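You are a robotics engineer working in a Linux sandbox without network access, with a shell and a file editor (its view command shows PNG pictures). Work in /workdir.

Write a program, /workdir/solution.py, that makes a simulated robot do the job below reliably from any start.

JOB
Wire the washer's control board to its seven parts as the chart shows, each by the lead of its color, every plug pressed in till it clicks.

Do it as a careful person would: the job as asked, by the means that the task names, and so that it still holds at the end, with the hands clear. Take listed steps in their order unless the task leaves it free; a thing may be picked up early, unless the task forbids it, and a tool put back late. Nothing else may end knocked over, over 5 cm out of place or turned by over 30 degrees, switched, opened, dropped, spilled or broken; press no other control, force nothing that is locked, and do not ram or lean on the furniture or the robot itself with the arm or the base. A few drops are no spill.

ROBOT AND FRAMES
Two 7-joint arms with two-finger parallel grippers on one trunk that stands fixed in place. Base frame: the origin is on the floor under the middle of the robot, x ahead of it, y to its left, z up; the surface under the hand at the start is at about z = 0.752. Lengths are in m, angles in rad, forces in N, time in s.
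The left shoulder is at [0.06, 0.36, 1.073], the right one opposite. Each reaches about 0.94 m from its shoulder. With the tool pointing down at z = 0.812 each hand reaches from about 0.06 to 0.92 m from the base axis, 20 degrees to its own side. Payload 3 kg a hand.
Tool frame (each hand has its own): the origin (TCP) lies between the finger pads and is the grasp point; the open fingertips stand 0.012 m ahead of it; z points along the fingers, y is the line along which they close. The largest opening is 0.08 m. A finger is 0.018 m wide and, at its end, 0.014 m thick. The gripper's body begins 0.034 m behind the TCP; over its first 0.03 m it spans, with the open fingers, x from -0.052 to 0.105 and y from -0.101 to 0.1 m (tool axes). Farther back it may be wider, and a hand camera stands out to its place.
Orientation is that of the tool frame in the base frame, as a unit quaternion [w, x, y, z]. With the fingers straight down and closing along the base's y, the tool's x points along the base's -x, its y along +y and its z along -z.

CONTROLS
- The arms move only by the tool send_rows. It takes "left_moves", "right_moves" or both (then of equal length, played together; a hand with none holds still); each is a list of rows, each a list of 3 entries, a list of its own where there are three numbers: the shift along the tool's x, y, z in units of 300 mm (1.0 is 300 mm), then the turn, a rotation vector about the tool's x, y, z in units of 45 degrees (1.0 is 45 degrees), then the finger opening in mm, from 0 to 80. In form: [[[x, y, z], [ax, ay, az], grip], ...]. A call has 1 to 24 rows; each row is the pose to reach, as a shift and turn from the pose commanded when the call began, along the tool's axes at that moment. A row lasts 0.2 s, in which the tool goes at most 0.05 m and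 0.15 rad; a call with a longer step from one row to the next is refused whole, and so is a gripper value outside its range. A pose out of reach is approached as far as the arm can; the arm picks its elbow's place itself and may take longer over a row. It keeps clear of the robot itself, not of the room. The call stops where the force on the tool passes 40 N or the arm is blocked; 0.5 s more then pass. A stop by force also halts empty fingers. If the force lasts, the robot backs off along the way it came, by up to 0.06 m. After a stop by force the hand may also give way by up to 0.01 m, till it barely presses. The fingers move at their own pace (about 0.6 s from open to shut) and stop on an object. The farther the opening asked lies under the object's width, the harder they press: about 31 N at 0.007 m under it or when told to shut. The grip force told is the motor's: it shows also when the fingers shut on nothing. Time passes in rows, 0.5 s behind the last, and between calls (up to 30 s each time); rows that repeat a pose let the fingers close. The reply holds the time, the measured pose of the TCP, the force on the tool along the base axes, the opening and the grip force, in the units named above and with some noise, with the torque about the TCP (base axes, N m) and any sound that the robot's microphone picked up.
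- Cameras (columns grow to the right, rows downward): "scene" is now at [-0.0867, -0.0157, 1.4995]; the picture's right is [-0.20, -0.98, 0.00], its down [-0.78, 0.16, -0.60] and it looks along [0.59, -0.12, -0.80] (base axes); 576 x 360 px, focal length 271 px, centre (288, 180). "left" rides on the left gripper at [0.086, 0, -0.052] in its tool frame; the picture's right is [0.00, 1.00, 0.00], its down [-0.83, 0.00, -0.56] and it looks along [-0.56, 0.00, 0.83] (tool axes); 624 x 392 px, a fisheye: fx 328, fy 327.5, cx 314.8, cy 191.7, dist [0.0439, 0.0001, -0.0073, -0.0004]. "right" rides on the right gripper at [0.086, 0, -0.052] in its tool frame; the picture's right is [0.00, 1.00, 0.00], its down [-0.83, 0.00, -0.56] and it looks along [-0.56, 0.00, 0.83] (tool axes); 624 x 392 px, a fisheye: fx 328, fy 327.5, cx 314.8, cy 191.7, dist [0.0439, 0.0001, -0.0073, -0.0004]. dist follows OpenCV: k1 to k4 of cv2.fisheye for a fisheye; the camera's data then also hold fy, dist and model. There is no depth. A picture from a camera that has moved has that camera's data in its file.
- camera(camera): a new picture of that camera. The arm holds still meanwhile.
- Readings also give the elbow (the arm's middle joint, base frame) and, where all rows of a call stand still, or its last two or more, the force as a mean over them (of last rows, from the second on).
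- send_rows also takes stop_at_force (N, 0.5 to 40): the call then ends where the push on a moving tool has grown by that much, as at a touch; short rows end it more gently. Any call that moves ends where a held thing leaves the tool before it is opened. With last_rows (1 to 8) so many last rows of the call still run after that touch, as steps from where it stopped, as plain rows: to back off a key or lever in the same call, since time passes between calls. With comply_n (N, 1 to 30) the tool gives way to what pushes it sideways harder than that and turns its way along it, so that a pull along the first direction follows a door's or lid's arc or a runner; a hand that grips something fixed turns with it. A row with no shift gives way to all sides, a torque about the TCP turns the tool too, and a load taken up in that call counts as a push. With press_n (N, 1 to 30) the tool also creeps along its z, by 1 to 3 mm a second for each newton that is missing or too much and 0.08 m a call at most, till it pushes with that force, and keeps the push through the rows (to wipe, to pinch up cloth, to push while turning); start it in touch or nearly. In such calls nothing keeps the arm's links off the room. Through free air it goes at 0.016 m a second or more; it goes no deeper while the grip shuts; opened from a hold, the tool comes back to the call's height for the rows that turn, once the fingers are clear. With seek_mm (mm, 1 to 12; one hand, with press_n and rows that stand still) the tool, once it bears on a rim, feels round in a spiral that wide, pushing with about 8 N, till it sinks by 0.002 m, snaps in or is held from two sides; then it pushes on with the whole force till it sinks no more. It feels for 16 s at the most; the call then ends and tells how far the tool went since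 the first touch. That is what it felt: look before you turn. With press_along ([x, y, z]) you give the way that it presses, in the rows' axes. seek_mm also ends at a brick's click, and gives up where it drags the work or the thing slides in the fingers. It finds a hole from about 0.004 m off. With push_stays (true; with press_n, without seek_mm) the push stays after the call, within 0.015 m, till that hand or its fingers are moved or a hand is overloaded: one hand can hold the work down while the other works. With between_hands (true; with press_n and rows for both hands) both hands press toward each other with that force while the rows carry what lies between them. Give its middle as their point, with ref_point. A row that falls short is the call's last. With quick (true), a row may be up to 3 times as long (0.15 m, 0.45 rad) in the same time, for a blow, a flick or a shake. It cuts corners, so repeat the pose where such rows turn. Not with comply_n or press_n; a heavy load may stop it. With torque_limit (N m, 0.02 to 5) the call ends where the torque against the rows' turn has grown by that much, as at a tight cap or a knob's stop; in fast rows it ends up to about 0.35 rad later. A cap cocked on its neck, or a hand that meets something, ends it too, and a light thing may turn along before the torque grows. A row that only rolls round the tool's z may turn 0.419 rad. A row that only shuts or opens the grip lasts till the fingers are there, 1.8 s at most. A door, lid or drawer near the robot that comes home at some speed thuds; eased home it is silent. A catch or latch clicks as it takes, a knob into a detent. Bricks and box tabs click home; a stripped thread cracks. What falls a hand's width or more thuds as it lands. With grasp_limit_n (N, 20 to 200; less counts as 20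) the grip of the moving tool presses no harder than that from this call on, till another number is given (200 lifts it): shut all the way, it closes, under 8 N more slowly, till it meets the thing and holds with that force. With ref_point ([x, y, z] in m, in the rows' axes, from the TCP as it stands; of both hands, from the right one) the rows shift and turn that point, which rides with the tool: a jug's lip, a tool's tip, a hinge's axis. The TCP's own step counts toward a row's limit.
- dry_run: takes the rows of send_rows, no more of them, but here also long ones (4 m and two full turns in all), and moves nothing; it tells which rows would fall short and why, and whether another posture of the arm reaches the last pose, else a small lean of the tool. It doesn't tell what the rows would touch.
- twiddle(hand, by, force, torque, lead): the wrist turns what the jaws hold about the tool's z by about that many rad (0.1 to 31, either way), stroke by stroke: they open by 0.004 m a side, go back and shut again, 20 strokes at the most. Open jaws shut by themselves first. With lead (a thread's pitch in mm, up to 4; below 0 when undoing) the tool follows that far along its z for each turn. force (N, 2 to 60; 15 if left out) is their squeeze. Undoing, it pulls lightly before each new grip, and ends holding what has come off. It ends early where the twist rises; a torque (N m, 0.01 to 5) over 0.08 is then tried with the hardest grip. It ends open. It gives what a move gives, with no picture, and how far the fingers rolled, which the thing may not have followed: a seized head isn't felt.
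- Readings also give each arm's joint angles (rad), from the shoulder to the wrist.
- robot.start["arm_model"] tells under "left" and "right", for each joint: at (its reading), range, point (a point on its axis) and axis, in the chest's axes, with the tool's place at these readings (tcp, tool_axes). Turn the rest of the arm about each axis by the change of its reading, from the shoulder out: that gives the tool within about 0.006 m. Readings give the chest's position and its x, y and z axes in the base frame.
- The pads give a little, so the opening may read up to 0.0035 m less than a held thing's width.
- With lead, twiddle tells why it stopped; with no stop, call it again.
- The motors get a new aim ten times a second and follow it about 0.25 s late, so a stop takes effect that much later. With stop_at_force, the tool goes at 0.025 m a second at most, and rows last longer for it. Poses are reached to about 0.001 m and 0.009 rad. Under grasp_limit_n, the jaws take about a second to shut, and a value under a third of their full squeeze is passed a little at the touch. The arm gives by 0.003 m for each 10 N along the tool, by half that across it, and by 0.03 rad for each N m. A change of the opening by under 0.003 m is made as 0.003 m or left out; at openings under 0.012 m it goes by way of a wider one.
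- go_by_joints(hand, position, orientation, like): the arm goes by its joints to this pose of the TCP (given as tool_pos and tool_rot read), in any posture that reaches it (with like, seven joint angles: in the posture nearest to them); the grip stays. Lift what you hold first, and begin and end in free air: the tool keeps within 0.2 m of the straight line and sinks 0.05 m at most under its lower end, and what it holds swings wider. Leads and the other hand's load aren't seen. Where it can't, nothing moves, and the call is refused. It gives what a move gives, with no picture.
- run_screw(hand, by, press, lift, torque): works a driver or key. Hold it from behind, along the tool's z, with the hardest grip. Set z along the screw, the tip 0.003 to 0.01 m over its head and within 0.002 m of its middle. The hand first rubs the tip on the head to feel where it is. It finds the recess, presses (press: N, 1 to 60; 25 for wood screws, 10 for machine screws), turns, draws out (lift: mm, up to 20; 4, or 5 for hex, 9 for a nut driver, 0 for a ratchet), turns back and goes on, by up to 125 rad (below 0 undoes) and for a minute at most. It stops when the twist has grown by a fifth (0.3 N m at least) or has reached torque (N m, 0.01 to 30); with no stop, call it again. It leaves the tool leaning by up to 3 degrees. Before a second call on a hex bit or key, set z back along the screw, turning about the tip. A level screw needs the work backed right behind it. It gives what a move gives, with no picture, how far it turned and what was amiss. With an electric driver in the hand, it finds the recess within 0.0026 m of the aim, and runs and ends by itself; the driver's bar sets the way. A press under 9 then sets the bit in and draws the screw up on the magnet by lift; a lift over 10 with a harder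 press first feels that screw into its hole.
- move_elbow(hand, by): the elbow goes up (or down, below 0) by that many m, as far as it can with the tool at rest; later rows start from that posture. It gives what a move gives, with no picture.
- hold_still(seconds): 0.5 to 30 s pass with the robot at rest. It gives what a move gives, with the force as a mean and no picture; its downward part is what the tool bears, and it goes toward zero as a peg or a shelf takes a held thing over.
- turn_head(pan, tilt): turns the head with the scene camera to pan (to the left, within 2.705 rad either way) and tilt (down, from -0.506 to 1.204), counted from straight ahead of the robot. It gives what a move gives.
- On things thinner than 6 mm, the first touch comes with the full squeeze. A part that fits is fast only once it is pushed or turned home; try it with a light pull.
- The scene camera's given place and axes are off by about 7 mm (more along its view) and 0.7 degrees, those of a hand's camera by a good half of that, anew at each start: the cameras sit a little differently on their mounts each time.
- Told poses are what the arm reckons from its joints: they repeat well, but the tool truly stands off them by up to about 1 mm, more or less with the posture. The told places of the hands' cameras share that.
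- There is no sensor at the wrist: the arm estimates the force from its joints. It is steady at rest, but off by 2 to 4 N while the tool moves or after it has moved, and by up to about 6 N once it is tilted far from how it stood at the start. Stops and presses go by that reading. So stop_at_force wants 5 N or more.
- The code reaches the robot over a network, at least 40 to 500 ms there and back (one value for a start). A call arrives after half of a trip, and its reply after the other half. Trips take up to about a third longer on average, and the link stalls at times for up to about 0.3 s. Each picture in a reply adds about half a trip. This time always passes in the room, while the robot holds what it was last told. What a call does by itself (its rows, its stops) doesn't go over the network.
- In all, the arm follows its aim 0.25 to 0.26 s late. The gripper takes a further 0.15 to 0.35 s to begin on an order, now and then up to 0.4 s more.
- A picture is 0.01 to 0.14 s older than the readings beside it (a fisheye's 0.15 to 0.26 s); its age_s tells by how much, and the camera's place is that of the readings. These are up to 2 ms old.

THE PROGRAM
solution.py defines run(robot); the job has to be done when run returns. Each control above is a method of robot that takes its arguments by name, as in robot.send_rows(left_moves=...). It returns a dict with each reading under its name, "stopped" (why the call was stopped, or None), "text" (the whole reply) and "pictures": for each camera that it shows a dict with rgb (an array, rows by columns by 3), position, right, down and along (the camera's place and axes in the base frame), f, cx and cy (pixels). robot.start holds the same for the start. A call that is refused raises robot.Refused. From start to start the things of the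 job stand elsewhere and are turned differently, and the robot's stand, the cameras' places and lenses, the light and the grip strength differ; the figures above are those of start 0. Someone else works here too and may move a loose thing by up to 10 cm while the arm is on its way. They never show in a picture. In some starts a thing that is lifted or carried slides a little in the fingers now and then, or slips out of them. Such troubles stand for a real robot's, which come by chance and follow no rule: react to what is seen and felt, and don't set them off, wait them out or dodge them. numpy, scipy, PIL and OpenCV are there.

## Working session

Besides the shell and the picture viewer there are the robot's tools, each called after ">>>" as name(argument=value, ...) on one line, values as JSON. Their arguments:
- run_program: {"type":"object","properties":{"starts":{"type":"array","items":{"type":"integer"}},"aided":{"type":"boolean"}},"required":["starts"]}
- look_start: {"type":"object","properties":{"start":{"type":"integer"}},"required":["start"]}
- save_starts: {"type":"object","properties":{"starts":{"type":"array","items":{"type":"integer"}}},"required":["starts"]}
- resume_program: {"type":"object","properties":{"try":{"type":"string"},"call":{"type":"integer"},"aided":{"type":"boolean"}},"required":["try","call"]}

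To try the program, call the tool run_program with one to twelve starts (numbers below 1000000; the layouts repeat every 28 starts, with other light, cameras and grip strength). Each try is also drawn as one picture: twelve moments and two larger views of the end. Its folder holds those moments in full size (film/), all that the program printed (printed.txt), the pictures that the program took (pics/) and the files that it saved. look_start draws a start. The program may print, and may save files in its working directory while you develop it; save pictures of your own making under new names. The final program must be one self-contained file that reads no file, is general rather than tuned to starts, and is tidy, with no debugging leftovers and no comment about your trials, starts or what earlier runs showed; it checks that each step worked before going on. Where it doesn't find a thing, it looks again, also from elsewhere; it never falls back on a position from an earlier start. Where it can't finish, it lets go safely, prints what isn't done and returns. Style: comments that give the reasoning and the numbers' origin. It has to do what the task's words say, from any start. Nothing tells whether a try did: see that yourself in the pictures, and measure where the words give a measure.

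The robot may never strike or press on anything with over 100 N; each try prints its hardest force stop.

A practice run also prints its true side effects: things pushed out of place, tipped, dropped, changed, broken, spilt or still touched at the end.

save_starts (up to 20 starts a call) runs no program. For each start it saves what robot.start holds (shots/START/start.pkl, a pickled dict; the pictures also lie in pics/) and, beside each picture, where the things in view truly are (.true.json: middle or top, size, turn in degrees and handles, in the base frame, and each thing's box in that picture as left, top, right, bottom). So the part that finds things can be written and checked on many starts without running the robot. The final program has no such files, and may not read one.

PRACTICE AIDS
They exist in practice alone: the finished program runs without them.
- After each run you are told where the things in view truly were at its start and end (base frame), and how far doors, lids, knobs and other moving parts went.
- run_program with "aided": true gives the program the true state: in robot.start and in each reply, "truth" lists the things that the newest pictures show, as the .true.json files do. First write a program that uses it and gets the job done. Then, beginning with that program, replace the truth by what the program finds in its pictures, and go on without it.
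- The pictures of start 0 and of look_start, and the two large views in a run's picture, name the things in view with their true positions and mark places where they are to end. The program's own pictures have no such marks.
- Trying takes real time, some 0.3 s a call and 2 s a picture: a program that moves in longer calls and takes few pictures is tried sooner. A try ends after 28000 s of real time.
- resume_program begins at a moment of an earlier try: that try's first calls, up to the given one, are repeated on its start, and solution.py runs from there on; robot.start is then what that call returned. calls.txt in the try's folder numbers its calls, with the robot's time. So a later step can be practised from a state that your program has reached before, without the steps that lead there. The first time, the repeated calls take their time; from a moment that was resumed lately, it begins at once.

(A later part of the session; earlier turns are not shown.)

```bash
cd /workdir && cat src/50_rig.py src/60_job.py
```

```text
# ---------------------------------------------------------------------------- the robot

CAMERA_PLACE, CAMERA_AXIS = np.array([0.086, 0, -0.052]), np.array([-0.56, 0, 0.83])     # tool frame
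POSTURE = [0.0, -0.5, 0.0, 2.5, 0.0, 1.15, 0.0]      # joint angles of a parked arm, the elbow up


class Trouble(Exception):
    """A step did not work out. The caller looks at what the hands hold and goes on from there."""


def between(start, end, share):
    swing = turn_vector(end.axes @ start.axes.T)
    return Pose(start.place + share * (end.place - start.place), turn(share * swing) @ start.axes)


def apart(a, b):
    return np.linalg.norm(a.place - b.place), np.linalg.norm(turn_vector(a.axes @ b.axes.T))


def row_to(start, pose, grip):
    step = start.inverse() @ pose
    return [(step.place / 0.3).tolist(), (turn_vector(step.axes) / rad(45)).tolist(), float(grip)]


class Rig:
    """The robot, with its newest readings and its cameras' corrections."""

    def __init__(self, robot):
        self.robot, self.reading = robot, robot.start
        self.grip = {hand: min(80.0, 1000 * self.width(hand)) for hand in HANDS}
        self.mount = {hand: np.zeros(6) for hand in HANDS}
        self.white = {hand: np.ones(3) for hand in HANDS}

    def call(self, control, **arguments):
        try:
            self.reading = getattr(self.robot, control)(**arguments)
        except self.robot.Refused as refusal:
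            raise Trouble(f"{control} was refused: {refusal}")
        return self.reading

    def pose(self, hand):
        turned = Rotation.from_quat(np.roll(self.reading[hand + "_tool_rot"], -1))
        return Pose(self.reading[hand + "_tool_pos"], turned.as_matrix())

    def width(self, hand):
        return self.reading[hand + "_grip_width"]

    def holds(self, hand):
        return self.grip[hand] == 0 and self.width(hand) > 0.006

    def look(self, hand):
        return Picture(self.robot.camera(camera=hand)["pictures"][hand], self.mount[hand], self.white[hand])

    def play(self, paths, step=0.045, **options):
        """Moves the hands together through their lists of poses; returns why it stopped, or None."""
        rows = {hand: [] for hand in paths}
        for leg in range(len(next(iter(paths.values())))):
            ends = {hand: (path[leg - 1] if leg else self.pose(hand), path[leg]) for hand, path in paths.items()}
            count = int(max(max(far / step, swing / 0.14) for far, swing in (apart(*e) for e in ends.values()))) + 1
            for hand in paths:
                rows[hand] += [between(*ends[hand], k / count) for k in range(1, count + 1)]
        for hand in paths:
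            rows[hand].append(rows[hand][-1])       # lets the arm settle before a picture
        # 20 rows turn by less than half a turn, so each call's rotation vectors are unambiguous.
        for first in range(0, len(rows[hand]), 20):
            moves = {hand + "_moves": [row_to(self.pose(hand), pose, self.grip[hand]) for pose in poses[first:first + 20]]
                     for hand, poses in rows.items()}
            if self.call("send_rows", **moves, **options)["stopped"]:
                return self.reading["stopped"]
            for hand, poses in rows.items():
                far, swing = apart(self.pose(hand), poses[first:first + 20][-1])
                if far > 0.004 or swing > 0.05:
                    return f"the {hand} hand fell short by {far:.3f} m and {swing:.2f} rad"
        return None

    def move(self, step=0.045, **paths):
        stopped = self.play(paths, step)
        if stopped:
            raise Trouble(stopped)

    def set_grip(self, hand, opening):
        self.grip[hand] = opening
        self.call("send_rows", **{hand + "_moves": [[[0, 0, 0], [0, 0, 0], opening]] * 2})

    def reaches(self, hand, path):
        rows = [row_to(self.pose(hand), pose, self.grip[hand]) for pose in path]
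        try:
            return "fall short" not in self.robot.dry_run(**{hand + "_moves": rows})["text"]
        except self.robot.Refused:
            return False

    def view(self, hand, target, distance, yaw, pitch):
        """Points the hand's camera at target from that distance, and takes a picture."""
        axes = attitude(yaw, pitch)
        self.move(**{hand: [Pose(target - axes @ (CAMERA_PLACE + distance * CAMERA_AXIS), axes)]})
        return self.look(hand)

    def park(self, *hands):
        """Up and out to the hand's own side, where it is in nobody's way."""
        paths = {}
        for hand in hands:
            now, home = self.pose(hand), Pose([0.42, SIDE[hand] * 0.48, 1.12], attitude(0, 0))
            paths[hand] = [now.shifted(Z * max(0.0, 1.06 - now.place[2])), home]
        self.move(**paths)
        for hand in hands:
            # Rows let the elbow wander; from the usual posture all the work's poses are in reach.
            if np.abs(np.array(self.reading[hand + "_joint angles"]) - POSTURE).max() > 0.6:
                self.call("go_by_joints", hand=hand, position=self.reading[hand + "_tool_pos"],
                          orientation=self.reading[hand + "_tool_rot"], like=POSTURE)


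# ---------------------------------------------------------------------------- the job

def in_hand(slant, under=0.0):
    """The parameters of gripped() for a plug at that slant, its axis that far under the TCP. With
    the front face 16 mm beyond the TCP, the fingertips stay 4 mm off the socket and the vise."""
    x, _, z = turn(rad(slant) * Y) @ [-under, 0, 0.016]
    return np.array([x, z, rad(slant)])


def hand_for(plug, held):
    """The tool's pose in which a plug that is held like this has that pose."""
    return plug @ gripped(held[None]).first().inverse()


def spun(pose, vector):
    """The pose, turned in its place about its own axes."""
    return Pose(pose.place, pose.axes @ turn(vector))


# Points on the outside of a hand, tool frame: its body, the box on its back, the camera, the wrist.
HAND_POINTS = np.array([[x, y, z] for x in (-0.03, 0.03) for y in (-0.1, -0.05, 0, 0.05, 0.1) for z in (-0.034, -0.1)]
                       + [[-0.055, 0, -0.06], [0.105, 0, -0.034], [0.105, 0, -0.075], [0, -0.03, 0.012], [0, 0.03, 0.012]]
                       + [[x, y, z] for x in (-0.055, 0.055) for y in (-0.055, 0.055) for z in (-0.15, -0.25)])


class Job:
    def __init__(self, robot):
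        self.rig = Rig(robot)
        self.panel = self.chart = self.wiring = None
        self.held = {hand: None for hand in HANDS}      # how each hand holds its plug, as for gripped()
        self.straight = {hand: False for hand in HANDS}
        self.seated = set()
        self.misses = {}

    # ------------------------------------------------------------------------ the survey

    def survey(self):
        rig = self.rig
        rig.park(*HANDS)
        rough = find_panel(Picture(rig.robot.start["pictures"]["scene"]))
        rough = find_panel(rig.view("left", rough.world([0.06, 0.05, 0.045]), 0.36, rough.yaw, -20))
        views = {}
        for hand in HANDS:
            side = SIDE[hand]
            views[hand] = [rig.view(hand, rough.world([u, side * v, 0.045]), distance, rough.yaw + side * yaw, pitch)
                           for u, v, distance, yaw, pitch in
                           ((0.06, 0.14, 0.34, 0, -20), (0.06, 0.0, 0.26, 80, -45), (0.06, -0.08, 0.3, 0, -20),
                            (0.06, 0.05, 0.26, -70, -15), (0.02, 0.0, 0.18, 0, 0), (0.14, 0.1, 0.2, 0, 0))]
            rig.park(hand)
        self.panel, rig.mount, _ = calibrate(views, rough)
        rig.white = {hand: white_of(views[hand][2], self.panel) for hand in HANDS}
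        for hand in HANDS:
            found = read_chart(rig.view(hand, self.panel.world([0.3, 0, 0.15]), 0.36, self.panel.yaw - SIDE[hand] * 10, 25), self.panel)
            rig.park(hand)
            if found:
                self.wiring, self.chart = found
                return

    # ------------------------------------------------------------------------ off the table

    def on_bare_table(self, point):
        u, v, _ = self.panel.local(point)
        x, y, _ = self.chart.local(point)
        return u > -0.15 and not (-0.04 < u < 0.23 and abs(v) < 0.22) and not (-0.04 < x < 0.4 and abs(y) < 0.2)

    def has_room(self, pose):
        """Whether a hand in this pose keeps off the table, the wired panel and the chart."""
        points = pose.point(HAND_POINTS)
        u, v, height = self.panel.local(points).T
        x, y, _ = self.chart.local(points).T
        at_panel = (u > -0.025) & (u < 0.22) & (abs(v) < np.where(u < 0.1, 0.16, 0.215)) & (height < 0.1)
        at_chart = (x > 0.58 * height - 0.055) & (x < 0.25) & (abs(y) < 0.215) & (height < 0.29)
        return not (at_panel | at_chart | (height < -0.004)).any()

    def lying_at(self, hand, u, v, colours):
        """The lying plugs that the hand's camera finds round (u, v), as (cost, colour, parameters).
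        Cheap are those with room for the fingers, whose lead has no other across it."""
        target = self.panel.world([u, v, 0])
        picture = self.rig.view(hand, target, 0.42, self.panel.yaw, -25)
        span = np.arange(-0.34, 0.34, 0.001)
        found = {colour: [values for score, values in lying_plugs(picture, colour, target[0] + span, target[1] + span)
                          if score > 0.45 and self.on_bare_table(np.r_[values[:2], TABLE_Z])][:2] for colour in colours}
        outline = np.array([[0, y, z] for y in (-0.008, 0.008) for z in np.linspace(-BODY_LENGTH, NOSE_LENGTH, 6)])
        choices = []
        for colour, ends in found.items():
            free = unbroken(picture, colour, ends) if len(ends) == 2 else 0.0
            for values in ends:
                mine = lying(values[None]).first().inverse()
                others = [(mine @ lying(o[None]).first()).point(outline) for e in found.values() for o in e if o is not values]
                _, y, z = np.concatenate(others + [np.ones((1, 3))]).T
                crowding = ramp(np.minimum(0.031 - abs(y), 0.022 - abs(z + 0.016)).max(), 0, 0.008)
                choices.append((2 * crowding - free + self.misses.get(colour, 0) * np.random.rand(), colour, values))
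        return sorted(choices, key=lambda choice: choice[0])

    def can_take(self, hand, grasp):
        return self.has_room(grasp) and self.rig.reaches(hand, [grasp.shifted(Z * 0.2), grasp])

    def take(self, hand, colour, values, hold):
        """Grips a lying plug; hold is the tool's pose in the plug's frame."""
        rig = self.rig
        grasp = lying(values[None]).first() @ hold
        rig.grip[hand] = 44
        rig.move(**{hand: [grasp.shifted(Z * 0.2), grasp.shifted(Z * 0.055)]})
        picture = rig.look(hand)
        plug, score, _ = fit_plug([(picture, likeness(picture, colour))], lying, values, np.array([0.003, 0.003, 0.1]))
        if score < 0.45:
            raise Trouble("the plug is no longer where it was")
        grasp = plug @ hold
        rig.grip[hand] = 26
        rig.move(**{hand: [grasp.shifted(Z * 0.04), grasp.shifted(Z * 0.022)]})
        rig.play({hand: [grasp]}, 0.005, stop_at_force=8)
        if apart(rig.pose(hand), grasp)[0] > 0.005:
            raise Trouble("something lies in the fingers' way")
        rig.set_grip(hand, 0)
        if not 0.0135 < rig.width(hand) < 0.0175:
            rig.set_grip(hand, 28)
            raise Trouble("the fingers did not close on the plug alone")
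        return grasp

    def pick(self, hand, choices):
        """Lifts the best of these plugs that the hand can take at a slant; returns its colour."""
        rig, held = self.rig, in_hand(45, 0.0075)
        hold = gripped(held[None]).first().inverse()
        for _, colour, values in choices:
            if self.can_take(hand, lying(values[None]).first() @ hold):
                self.misses[colour] = self.misses.get(colour, 0) + 1
                grasp = self.take(hand, colour, values, hold)
                self.held[hand], self.straight[hand] = held, False
                top = grasp.place + Z * 0.36
                rig.move(0.03, **{hand: [Pose(top, grasp.axes), Pose(top, attitude(SIDE[hand] * 60, -40))]})
                return colour
        return None

    def shift(self, hand, choices):
        """Takes one of these plugs in any way it can, and lays it where a slanted grip reaches it."""
        rig, side = self.rig, SIDE[hand]
        holds = [Pose(np.zeros(3), turn(rad(lean) * Z)) @ spun(hand_for(Pose(np.zeros(3), np.eye(3)), in_hand(slant, 0.006 + abs(lean) / 4000)), flip * Z)
                 for lean in (0, 14, -14) for slant in (90, 65, 115) for flip in (0, np.pi)]
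        for hold in holds:
            for _, colour, values in choices:
                if not self.can_take(hand, lying(values[None]).first() @ hold):
                    continue
                self.misses[colour] = self.misses.get(colour, 0) + 1
                grasp = self.take(hand, colour, values, hold)
                swing = (-side * np.pi / 2 - values[2] + np.pi) % (2 * np.pi) - np.pi
                x, y, _ = self.panel.world([0.06, side * 0.33, 0])
                for share in (1, 0.6, 0.3, 0):
                    goal = lying(np.array([[x, y, values[2] + share * swing]])).first() @ hold
                    path = [grasp.shifted(Z * 0.05), goal.shifted(Z * 0.05), goal.shifted(Z * 0.015)]
                    if self.has_room(goal) and rig.reaches(hand, path):
                        rig.move(0.02, **{hand: path})
                        rig.play({hand: [goal]}, 0.005, stop_at_force=8)
                        break
                rig.set_grip(hand, 28)
                return True
        return False

    # ------------------------------------------------------------------------ between the hands

    def measure_held(self, hand, colour, cameras):
        tool = self.rig.pose(hand)
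        pictures = [self.rig.look(camera) for camera in cameras]
        _, score, held = fit_plug([(p, likeness(p, colour)) for p in pictures], lambda values: tool @ gripped(values),
                                  self.held[hand], np.array([0.004, 0.004, 0.2]), trust=0.01)
        return held

    def high_place(self, hand):
        """Where this hand's plug is worked on while the other end hangs free over the panel."""
        x, y, _ = self.panel.origin
        return np.array([np.clip(x + 0.03, 0.48, 0.58), np.clip(y + SIDE[hand] * 0.24, -0.27, 0.27), 1.28])

    def straighten(self, hand, colour, tip):
        rig, vise, side = self.rig, OTHER[hand], SIDE[hand]
        plug = Pose(tip + side * NOSE_LENGTH * Y, attitude(side * 90, -90))
        level = Pose(tip, attitude(-side * 90, -90))
        upright = spun(level, -side * rad(90) * Z)
        back = -side * Y
        rig.grip[vise] = 34
        rig.move(0.035, **{hand: [hand_for(plug, self.held[hand])], vise: [upright.shifted(0.2 * back)]})
        try:
            rig.move(**{vise: [upright.shifted(0.045 * back)]})
            self.held[hand] = self.measure_held(hand, colour, HANDS)
            rig.move(0.015, **{hand: [hand_for(plug, self.held[hand])], vise: [upright.shifted(0.02 * back)]})
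            rig.move(0.015, **{vise: [upright]})
            rig.set_grip(vise, 0)
            if not 0.006 < rig.width(vise) < 0.0148:
                raise Trouble("the nose was missed")
            rig.set_grip(hand, 32)
            jaws = upright if rig.width(vise) > 0.009 else level
            rig.play({hand: [hand_for(plug, in_hand(0))], vise: [jaws]})
            rig.set_grip(hand, 0)
            self.held[hand] = in_hand(0)
            if not 0.0135 < rig.width(hand) < 0.0175:
                raise Trouble("the body was missed")
            self.straight[hand] = True
        finally:
            rig.set_grip(vise, 34)
            rig.move(**{vise: [rig.pose(vise).shifted(0.02 * back), upright.shifted(0.045 * back)]})
        self.measure_held(hand, colour, HANDS)
        rig.move(**{vise: [upright.shifted(0.16 * back)]})

    def catch(self, hand, colour):
        rig, side = self.rig, SIDE[hand]
        guess = rig.pose(OTHER[hand]).place + [0, -side * 0.03, -0.31]
        rig.grip[hand] = 70
        rig.move(**{hand: [Pose(guess + [-0.03, side * 0.2, 0.1], attitude(-side * 50, 40))]})
        pictures = [rig.view(hand, guess, 0.2, -side * yaw, 45) for yaw in (50, 90)]
        views = [(p, likeness(p, colour)) for p in pictures]
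        span = np.arange(-0.07, 0.071, 0.003)
        places = guess + np.stack(np.meshgrid(span, span, span), -1).reshape(-1, 3)
        blobs = np.min([p.at(places, cv2.blur(like, (21, 27)) - 0.7 * cv2.blur(like, (61, 61))) for p, like in views], 0)
        start = np.r_[places[blobs.argmax()] - Z * BODY_LENGTH / 2, 0, 0, 0]
        spread = np.array([0.003, 0.003, 0.003, 0.3, 0.1, 0.1])
        _, score, values = max((fit_plug(views, hanging, start + [0, 0, 0, roll, 0, 0], spread) for roll in (0, rad(45))),
                               key=lambda fit: fit[1])
        if score < 0.4:
            raise Trouble("no plug hangs there")
        held = in_hand(52)

        def grasp_of(values):
            """The body is square, so of four ways to take it the handiest is chosen."""
            roll = (values[3] + side * rad(70) + rad(45)) % rad(90) - rad(45) - side * rad(70)
            grasp = hand_for(hanging(np.r_[values[:3], roll, values[4:]][None]).first(), held)
            return grasp.shifted(-0.05 * unit(grasp.axes[:, 2] * [1, 1, 0])), grasp

        rig.move(**{hand: [grasp_of(values)[0]]})
        picture = rig.look(hand)
        views.append((picture, likeness(picture, colour)))
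        _, score, values = fit_plug(views, hanging, values, spread / 2)
        before, grasp = grasp_of(values)
        rig.grip[hand] = 44
        rig.move(0.02, **{hand: [before, grasp]})
        rig.look(hand)
        rig.set_grip(hand, 0)
        if not 0.0135 < rig.width(hand) < 0.0175:
            rig.set_grip(hand, 44)
            rig.move(**{hand: [before]})
            raise Trouble("the hanging plug was missed")
        self.held[hand], self.straight[hand] = held, False

    # ------------------------------------------------------------------------ plugging in

    def socket_of(self, hand, colour):
        """The part goes to the arm on its side, since the other may not reach it."""
        board, part = self.wiring[colour]
        return part if SIDE[hand] * (self.panel.sockets[part, 1] + 1e-6) > 0 else board

    def insert(self, hand, colour):
        rig, other, side = self.rig, OTHER[hand], SIDE[hand]
        socket = self.socket_of(hand, colour)
        mouth = self.panel.sockets[socket]
        home = hand_for(Pose(mouth, attitude(self.panel.yaw, 0)), self.held[hand])
        over = home.shifted(Z * (NOSE_LENGTH + 0.025))
        if apart(rig.pose(hand), over)[1] < 0.5:
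            rig.move(0.02, **{hand: [over]})
        elif rig.holds(other):
            wait = Pose(self.panel.world([0.075, SOCKETS[socket, 1] - side * 0.18, 0.18]), attitude(side * 90, 25))
            x, y, _ = rig.pose(hand).place
            first = Pose([x, y + side * 0.08, 1.1], attitude(side * 90, -45))
            beside = Pose([x, y - side * 0.1, 1.02], wait.axes)
            high = Pose([*home.place[:2], 0.98], home.axes)
            rig.move(0.035, **{hand: [first, Pose(first.place - Z * 0.06, home.axes), high, over],
                               other: [beside, beside, wait.shifted(Z * 0.08), wait]})
        else:
            rig.park(other)
            rig.move(0.035, **{hand: [Pose([*(home.place[:2] + rig.pose(hand).place[:2]) / 2, 0.96], home.axes), over.shifted(Z * 0.05), over]})
        self.measure_held(hand, colour, [hand])
        rig.move(0.02, **{hand: [home.shifted(Z * (NOSE_LENGTH + 0.005))]})
        rig.play({hand: [home]}, 0.003, stop_at_force=6)
        reply = rig.call("send_rows", **{hand + "_moves": [[[0, 0, 0], [0, 0, 0], 0]] * 8}, press_n=27, seek_mm=4)
        if "snap" not in str(reply.get("heard")):
            rig.look(hand)
            rig.play({hand: [rig.pose(hand).shifted(Z * 0.03)]}, 0.01)
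            raise Trouble("no click")
        self.seated.add(socket)
        rig.set_grip(hand, 26)
        rig.look(hand)
        rig.move(0.02, **{hand: [home.shifted(Z * 0.14)]})

    def unplug(self, hand, colour):
        rig, socket = self.rig, self.socket_of(hand, colour)
        grasp = hand_for(Pose(self.panel.sockets[socket], attitude(self.panel.yaw, 0)), in_hand(0))
        rig.park(*HANDS)
        rig.grip[hand] = 28
        rig.move(**{hand: [grasp.shifted(Z * 0.2), grasp.shifted(Z * 0.05)]})
        rig.play({hand: [grasp]}, 0.005, stop_at_force=10)
        rig.set_grip(hand, 0)
        if apart(rig.pose(hand), grasp)[0] > 0.004 or not 0.0135 < rig.width(hand) < 0.0175:
            rig.set_grip(hand, 28)
            raise Trouble("the seated plug was missed")
        self.held[hand], self.straight[hand] = in_hand(0), False
        self.seated.discard(socket)
        rig.move(0.004, **{hand: [grasp.shifted(Z * 0.025)]})
        rig.move(0.02, **{hand: [grasp.shifted(Z * 0.38)]})

    def advance(self, colour):
        """Does the next step on this lead; returns False when there is none."""
        rig = self.rig
        holders = [hand for hand in HANDS if rig.holds(hand)]
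        seated = [hand for hand in HANDS if self.socket_of(hand, colour) in self.seated]
        ready = [hand for hand in holders if self.straight[hand]]
        if not holders:
            if len(seated) != 1:
                return False
            self.unplug(seated[0], colour)
        elif ready and (seated or len(holders) == 2):
            self.insert(ready[0], colour)
        elif len(holders) == 2:
            raise Trouble("both slanted")
        elif seated:
            hand, side, socket = holders[0], SIDE[holders[0]], self.socket_of(seated[0], colour)
            tip = self.panel.world([0.075, SOCKETS[socket, 1] - side * 0.03, SOCKETS[socket, 2] + 0.22])
            if abs(rig.pose(hand).axes[1, 0] * side - 1) < 0.5:
                rig.move(**{OTHER[hand]: [Pose(tip + [-0.02, -side * 0.25, 0.04], attitude(0, 0))]})
                rig.move(0.035, **{hand: [Pose(tip + [0, side * 0.06, -0.02], attitude(0, 0))]})
            self.straighten(hand, colour, tip)
        elif ready:
            self.catch(OTHER[holders[0]], colour)
        else:
            self.straighten(holders[0], colour, self.high_place(holders[0]))
        return True

    def wire(self, colour):
        for _ in range(14):
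            try:
                if not self.advance(colour):
                    break
            except Trouble:
                pass
        else:
            raise Trouble("gave up")
        self.rig.park(*HANDS)

    def open_leads(self):
        return [colour for colour in COLOURS if not self.seated >= set(self.wiring[colour])]

    def wire_all(self):
        for hand in HANDS * 2:
            for _ in range(12):
                if not self.open_leads():
                    return
                try:
                    choices = self.lying_at(hand, 0.08, SIDE[hand] * 0.33, self.open_leads())
                    colour = self.pick(hand, choices)
                    if not colour and not self.shift(hand, choices):
                        break
                except Trouble:
                    colour = None
                    if self.rig.holds(hand):
                        raise
                if colour:
                    self.wire(colour)
                else:
                    self.rig.park(hand)
            self.rig.park(hand)
```

```bash
cd /workdir && cat src/30_colour.py src/35_chart.py src/40_plug.py dev/debug.py dev/e7.py dev/mk.sh dev/fits.py dev/mont.py
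```

```text
# ---------------------------------------------------------------------------- colours

# Per colour: the hues (degrees) where it begins, is sure, is still sure and ends, and the
# saturations where it begins and is sure. The bounds lie halfway to the neighbours; the wooden
# top has a hue of 37 and a saturation up to 0.45. "board" is the green of the control board.
HUES = {"red": (-26, -14, 7, 14, 0.35, 0.6), "orange": (10, 16, 27, 33, 0.45, 0.65),
        "yellow": (42, 49, 62, 72, 0.3, 0.52), "green": (75, 110, 133, 146, 0.22, 0.48),
        "blue": (195, 210, 235, 247, 0.2, 0.5), "purple": (246, 258, 285, 320, 0.2, 0.48),
        "board": (110, 130, 150, 170, 0.25, 0.45)}
COLOURS = ("red", "orange", "yellow", "green", "blue", "purple", "black")


def likeness(picture, colour, vivid=1.0):
    """An image that is 1 where the picture has this colour and 0 where it has not."""
    hue, saturation, value = np.moveaxis(cv2.cvtColor(picture.rgb, cv2.COLOR_RGB2HSV), -1, 0)
    light = value / np.percentile(value, 80)        # the exposure changes from picture to picture
    if colour == "black":
        return ramp(light / vivid, 0.5, 0.22) * ramp(saturation * light, 0.16, 0.09)
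    begin, sure, last, end, pale, full = HUES[colour]
    hue = (hue - begin) % 360 + begin
    return (ramp(hue, begin, sure) * ramp(hue, end, last) * ramp(saturation * vivid, pale, full)
            * ramp(light, 0.06, 0.14))


# ---------------------------------------------------------------------------- the chart

def read_chart(picture, panel):
    """Returns {colour: (board socket, part socket)} and the chart's frame, or None.

    The chart is a map of the panel: its green band is the board and its boxes are the parts,
    both in the panel's order. The band measures 0.382 by 0.066 m and its upper edge lies
    0.075 m over the table; the sheet leans back by 30 degrees and its lines are 0.13 m tall."""
    def on_sheet(places, left, up):
        """Points of the sheet, for each place (x, y, yaw) of the band's upper edge."""
        local = np.stack([up * np.sin(rad(30)), left, 0.075 + up * np.cos(rad(30))], -1)
        return local @ turn(places[:, 2:] * Z).transpose(0, 2, 1) + np.insert(places[:, None, :2], 2, TABLE_Z, -1)

    left, up = (g.ravel() for g in np.meshgrid(np.arange(-0.225, 0.226, 0.01), np.arange(-0.085, 0.026, 0.01)))
    sign = np.where((abs(left) < 0.191) & (up < 0) & (up > -0.066), 1.0, -1.0)
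    green = cv2.blur(likeness(picture, "board"), (7, 7))
    place = search(lambda places, _: picture.at(on_sheet(places, left, up), green) @ sign,
                   [*panel.world([0.33, 0, 0])[:2], 0], [0.05, 0.07, 0.25], 25)

    maps = [likeness(picture, colour, vivid=1.4) for colour in COLOURS]     # print is paler than plastic
    rows = []
    for pitch, heights in ((0.05, (0.008, 0.012, 0.016)), (0.056, (0.11, 0.115, 0.12, 0.125))):
        slot, up, across = np.meshgrid(pitch * (3 - np.arange(7)), heights, np.linspace(-0.018, 0.018, 37), indexing="ij")
        windows = on_sheet(place[None], (slot + across).ravel(), up.ravel()).reshape(slot.shape + (3,))
        score = np.array([picture.at(windows, m).max(2).mean(1) for m in maps])
        _, slots = linear_sum_assignment(-score)
        if score[np.arange(7), slots].min() < 0.3:
            return None
        rows.append(slots)
    wiring = {colour: (int(rows[0][k]), 7 + int(rows[1][k])) for k, colour in enumerate(COLOURS)}
    return wiring, Panel(*place[:2], TABLE_Z, place[2])


# ---------------------------------------------------------------------------- plugs

class Pose:
    """A place and axes in space; or many of them, stacked along the first index."""

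    def __init__(self, place, axes):
        self.place, self.axes = np.asarray(place, float), np.asarray(axes, float)

    def __matmul__(self, inner):
        return Pose(self.place + (self.axes @ inner.place[..., None])[..., 0], self.axes @ inner.axes)

    def inverse(self):
        return Pose(-self.place @ self.axes, self.axes.T)

    def point(self, local):
        return self.place + np.asarray(local, float) @ self.axes.T

    def shifted(self, by):
        return Pose(self.place + by, self.axes)

    def first(self):
        return Pose(self.place[0], self.axes[0])


def plug_edges():
    """Points along the coloured edges of a plug, as arrays: the point, the normals of the two
    faces that meet there, the radius of the rounding and the length that the point stands for."""
    rows, rounding = [], 0.0008
    half, middle = np.array([BODY, BODY, BODY_LENGTH]) / 2 - rounding, -Z * BODY_LENGTH / 2
    for a, b, along in ((X, Y, Z), (Y, Z, X), (Z, X, Y)):
        for n, m in ((a, b), (a, -b), (-a, b), (-a, -b)):
            rows += [(middle + (n + m + along * t) * half, n, m, rounding, along @ half / 2) for t in (-0.8, -0.3, 0.3, 0.8)]
    for n, m in ((X, Y), (X, -Y), (-X, Y), (-X, -Y)):       # the boot, and the cable's straight start
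        rows += [(-Z * (BODY_LENGTH + back), n, m, radius, 0.004)
                 for back, radius in ((0.002, 0.003), (0.006, 0.0025), (0.011, 0.0017))]
    return [np.array(column) for column in zip(*rows)]


EDGES = plug_edges()


def outline_score(views, plugs, width):
    """For each of many plug poses: how well its outline has the colour inside and not outside,
    from 0 to 1. views are pairs of a picture and its likeness; width is the tolerance in m."""
    points, n, m, radius, length = EDGES
    total = 0.0
    for picture, like in views:
        sight = ((picture.place - plugs.place)[:, None] @ plugs.axes) - points
        k, e = np.nonzero(((sight * n).sum(-1) > 0) != ((sight * m).sum(-1) > 0))      # on the outline
        distance = np.linalg.norm(sight[k, e], axis=-1)
        out = np.cross(np.cross(n, m)[e], sight[k, e]) / distance[:, None]
        weight = np.linalg.norm(out, axis=-1) * length[e]
        out = unit(out * np.sign((out * (n + m)[e]).sum(-1, keepdims=True)))
        # Under 1.5 pixels the lens's blur decides, not the tolerance.
        step = np.maximum(width, 1.5 * distance / picture.focal[0])
        offsets = radius[e, None] + np.array([-1, -0.4, 0.4, 1]) * step[:, None]
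        offsets = np.where(radius[e, None] > 0.001, np.maximum(offsets, 0), offsets)   # stay within the thin boot
        local = points[e, None] + offsets[..., None] * out[:, None]
        contrast = picture.at(plugs.place[k, None] + local @ plugs.axes[k].transpose(0, 2, 1), like) @ [0.5, 0.5, -0.5, -0.5]
        total = total + np.bincount(k, weight * contrast) / np.bincount(k, weight)
    return total / len(views)


def fit_plug(views, poses, start, spread, trust=0.0):
    """The best of the poses(parameters) near start, as (pose, score, parameters). With trust,
    parameters one spread from the start have to score that much better."""
    def score(values, done):
        penalty = trust * np.square((values - start) / spread).sum(-1)
        return outline_score(views, poses(values), 0.005 * 0.16 ** done) - penalty

    best = search(score, start, spread, 14, 150)[None]
    return poses(best).first(), outline_score(views, poses(best), 0.003)[0], best[0]


def lying(values):
    """Plugs flat on the table, by the body's middle (x, y) and the nose's heading."""
    axes = turn(values[:, 2:3] * Z) @ np.stack([Z, -Y, X], 1)
    return Pose(np.insert(values[:, :2], 2, TABLE_Z + BODY / 2, 1) + axes[..., 2] * BODY_LENGTH / 2, axes)


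def hanging(values):
    """Plugs nose down, by the front face's middle, the roll and the lean about x and y."""
    return Pose(values[:, :3], turn(np.insert(values[:, 4:], 2, 0, 1)) @ turn(values[:, 3:4] * Z) @ attitude(0, 0))


def gripped(values):
    """Plugs between the pads, in the tool frame: x and z of the front face, and the slant."""
    return Pose(np.insert(values[:, :2], 1, 0, 1), turn(values[:, 2:] * Y))


def lying_plugs(picture, colour, xs, ys):
    """The plugs of this colour that lie within the grid xs, ys (1 mm apart), best first."""
    like, grid = likeness(picture, colour), level_grid(xs, ys, TABLE_Z + 0.01)
    seen = picture.at(grid, like) * picture.shows(grid)
    # A body fills a 13 mm square, which no cable does, and leaves most of a 41 mm square free.
    blobs = cv2.blur(seen, (13, 13)) - np.maximum(cv2.blur(seen, (41, 41)) - 0.3, 0) * 2
    found = []
    for _ in range(6):
        i, j = np.unravel_index(blobs.argmax(), blobs.shape)
        if blobs[i, j] < 0.55:
            break
        near = np.s_[max(i - 14, 0):i + 15, max(j - 14, 0):j + 15]
        x, y, _ = np.average(grid[near].reshape(-1, 3), 0, np.maximum(blobs[near] - 0.5, 0).ravel())
        blobs[near] = 0
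        headings = np.array([[x, y, a] for a in rad(np.arange(0, 360, 10))])
        start = headings[outline_score([(picture, like)], lying(headings), 0.004).argmax()]
        fits = [fit_plug([(picture, like)], lying, start + [0, 0, flip], [0.002, 0.002, 0.15]) for flip in (0, np.pi)]
        _, score, values = max(fits, key=lambda fit: fit[1])
        if score > 0.4 and all(np.linalg.norm(values[:2] - other[:2]) > 0.012 for _, other in found):
            found.append((score, values))
    return sorted(found, key=lambda plug: -plug[0])


def unbroken(picture, colour, ends):
    """How well the cable shows all the way between a lead's two lying plugs, from 0 to 1.
    It is low where another lead lies across it."""
    corner = np.mean([end[:2] for end in ends], 0) - 0.22
    span = np.arange(440) * 0.001
    rgb = picture.at(level_grid(corner[0] + span, corner[1] + span, TABLE_Z + 0.003))
    # A thin cable's colour is blurred with the wood's, so it is taken as a share of the way from
    # the wood around it to the plug's colour. Brightness counts little, for the shadows' sake.
    change = np.log((rgb + 4) / (cv2.medianBlur(np.uint8(np.minimum(rgb, 255)), 41) + 4.0))
    change -= change.mean(-1, keepdims=True) * (0.5 if colour == "black" else 0.9)
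    first, second = (tuple(np.clip((end[:2] - corner) * 1000, 2, 437).astype(int)) for end in ends)
    own = np.mean([change[i - 2:i + 3, j - 2:j + 3] for i, j in (first, second)], (0, 1, 2))
    share = change @ own / (own @ own) * ramp(unit(change) @ unit(own), 0.6, 0.85)
    for level in np.arange(0.5, 0.0, -0.05):
        labels = cv2.connectedComponents(np.uint8(share > level))[1]
        if labels[first] and labels[first] == labels[second]:
            return 2 * level
    return 0.0

# ---- debug hooks (development builds only)
import time as _time, pickle as _pickle
_log=open('log.txt','w'); _T=[0.0]; _N=[0]; _fits=[]; _K={'left':0,'right':0}
np.set_printoptions(precision=4,suppress=True,linewidth=200)
def note(*a): print(f'{_T[0]:6.1f} #{_N[0]}',*a,file=_log,flush=True)
_call=Rig.call
def _c(self,control,**k):
    r=_call(self,control,**k); _T[0]=r['time']; _N[0]+=1
    f={h:np.round(r[h+'_wrist_force']) for h in HANDS}
    low=min(r[h+'_elbow'][2] for h in HANDS)
    if low<0.9: note('   ELBOW',r['left_elbow'],r['right_elbow'])
    if r['stopped'] or r.get('heard') or control!='send_rows' or 'press_n' in k or max(np.linalg.norm(v) for v in f.values())>12:
        note('  ',control,[x[0] for x in k if x[-5:]=='moves'],'stopped:',str(r['stopped']).split('; the commanded')[0].replace('the force on the tool changed by as much as was asked','TOUCH').replace('it sank and bears again, or is held from two sides','SANK'),'heard:',r.get('heard'),f['left'],f['right'],[l for l in r['text'].split('\n') if not l.startswith(('left_','right_','chest','head','time','heard','stopped','left joint','right joint'))])
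    return r
Rig.call=_c
_look=Rig.look; _reach=Rig.reaches
def _l(self,hand):
    p=_look(self,hand); _N[0]+=1; _K[hand]+=1; p.name=f'{hand}{_K[hand]}'; p.cal=(self.mount[hand],self.white[hand]); return p
def _r(self,hand,path): _N[0]+=1; return _reach(self,hand,path)
Rig.look=_l; Rig.reaches=_r
_sg=Rig.set_grip
def _s(self,hand,o):
    _sg(self,hand,o)
    if o==0: note('   shut',hand,round(self.width(hand)*1000,1))
Rig.set_grip=_s
_fit=fit_plug
def fit_plug(views,poses,start,spread,*a,**k):
    P,sc,v=_fit(views,poses,start,spread,*a,**k)
    import sys; who=sys._getframe(1).f_code.co_name
    if who=='<genexpr>': who=sys._getframe(2).f_code.co_name
    if who not in('lying_plugs','<listcomp>'):
        note('   fit',who,[getattr(w[0],'name','') for w in views],round(sc,2),'start',np.round(start,4),'->',np.round(v,4))
        _fits.append(dict(who=who,views=[(w[0].name,w[0].cal) for w in views],place=P.place,axes=P.axes,score=sc,values=v,start=start,colour=_C[0]))
        _pickle.dump(_fits,open('fits.pkl','wb'))
    return P,sc,v
_C=[None]
def _wrap(name):
    f=getattr(Job,name)
    def g(self,*a,**k):
        note(name,*[x for x in a if isinstance(x,(str,int,np.ndarray))])
        for x in a:
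            if isinstance(x,str) and x in COLOURS: _C[0]=x
        try: return f(self,*a,**k)
        except Trouble as t: note(' TROUBLE in',name,':',t); raise
    setattr(Job,name,g)
for _n in ('survey','take','pick','shift','straighten','catch','insert','unplug','wire','inspect','let_go'):
    if hasattr(Job,_n): _wrap(_n)
_cal=calibrate
def calibrate(*a):
    r=_cal(*a); note('calibrate',r and (r[0].values,r[2])); return r
_play=Rig.play
def _p(self,paths,*a,**k):
    r=_play(self,paths,*a,**k)
    if r:
        for h in paths: note('   play',h,'miss',np.round((self.pose(h).place-paths[h][-1].place)*1000,1),np.round(turn_vector(self.pose(h).axes@paths[h][-1].axes.T),3),*([] if 'as was asked' in r else [self.reading[h+'_wrist_force'],self.reading[h+'_joint angles'],r[:60]]))
    return r
Rig.play=_p
_la=Job.lying_at
def _la2(self,*a):
    r=_la(self,*a); note('lying',a[:3],[(round(float(c),2),n,np.round(v,3).tolist()) for c,n,v in r]); return r
Job.lying_at=_la2
def run(robot):
    job=Job(robot); job.survey()
    try:
        job.wire_all()
        job.rig.view('left',job.panel.world([.07,0.03,.05]),.3,0,-20); job.rig.park('left')
    except Trouble as t:
        print('Trouble',t)
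    for c in ('scene','left','right'): robot.camera(camera=c)
    print('open',job.open_leads())
#!/bin/bash
# mk.sh [extra files]: concatenates src/* (and the extra dev files) into solution.py
cd /workdir; cat src/*.py "$@" > solution.py; python3 -m py_compile solution.py && rm -rf __pycache__ && wc -l solution.py
# fits.py run [who] [colour]: overlays of the logged fits
exec(open('/workdir/dev/off.py').read())
def load(run):
    files={h:sorted(glob.glob(f'/workdir/runs/{run}/pics/*_{h}.png')) for h in HANDS}
    F=pickle.load(open(f'/workdir/runs/{run}/fits.pkl','rb'))
    for f in F:
        f['pics']=lambda f=f:[Picture(raw(files[n.rstrip('0123456789')][int(n.lstrip('leftrigh'))]),*cal) for n,cal in f['views']]
    return F
if __name__=='__main__' and len(sys.argv)>1:
    ims=[]
    for f in load(sys.argv[1]):
        if all(a in (f['who'],f['colour']) for a in sys.argv[2:]):
            for (n,_),p in zip(f['views'],f['pics']()):
                im=crop(p,Pose(f['place'],f['axes']),170,.07); cv2.putText(im,f"{f['who'][:5]} {n} {f['score']:.2f}",(2,10),0,.38,(255,0,255)); ims.append(im)
    sheet(ims[:54],9)
import sys,cv2,numpy as np
# mont.py out cols scale files...
out,cols,sc=sys.argv[1],int(sys.argv[2]),float(sys.argv[3])
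ims=[]
for f in sys.argv[4:]:
    im=cv2.imread(f)
    if 'left' in f or 'right' in f: im=im[::-1,::-1].copy()
    im=cv2.resize(im,None,fx=sc,fy=sc,interpolation=cv2.INTER_CUBIC if sc>=1 else cv2.INTER_AREA)
    cv2.putText(im,f.split('/')[-1][:-4],(3,12),0,0.45,(255,0,255),1); ims.append(im)
H=max(i.shape[0] for i in ims);W=max(i.shape[1] for i in ims)
ims=[cv2.copyMakeBorder(i,0,H-i.shape[0],0,W-i.shape[1],0) for i in ims]
while len(ims)%cols: ims.append(np.zeros_like(ims[0]))
cv2.imwrite(out,np.vstack([np.hstack(ims[i:i+cols]) for i in range(0,len(ims),cols)]))
```

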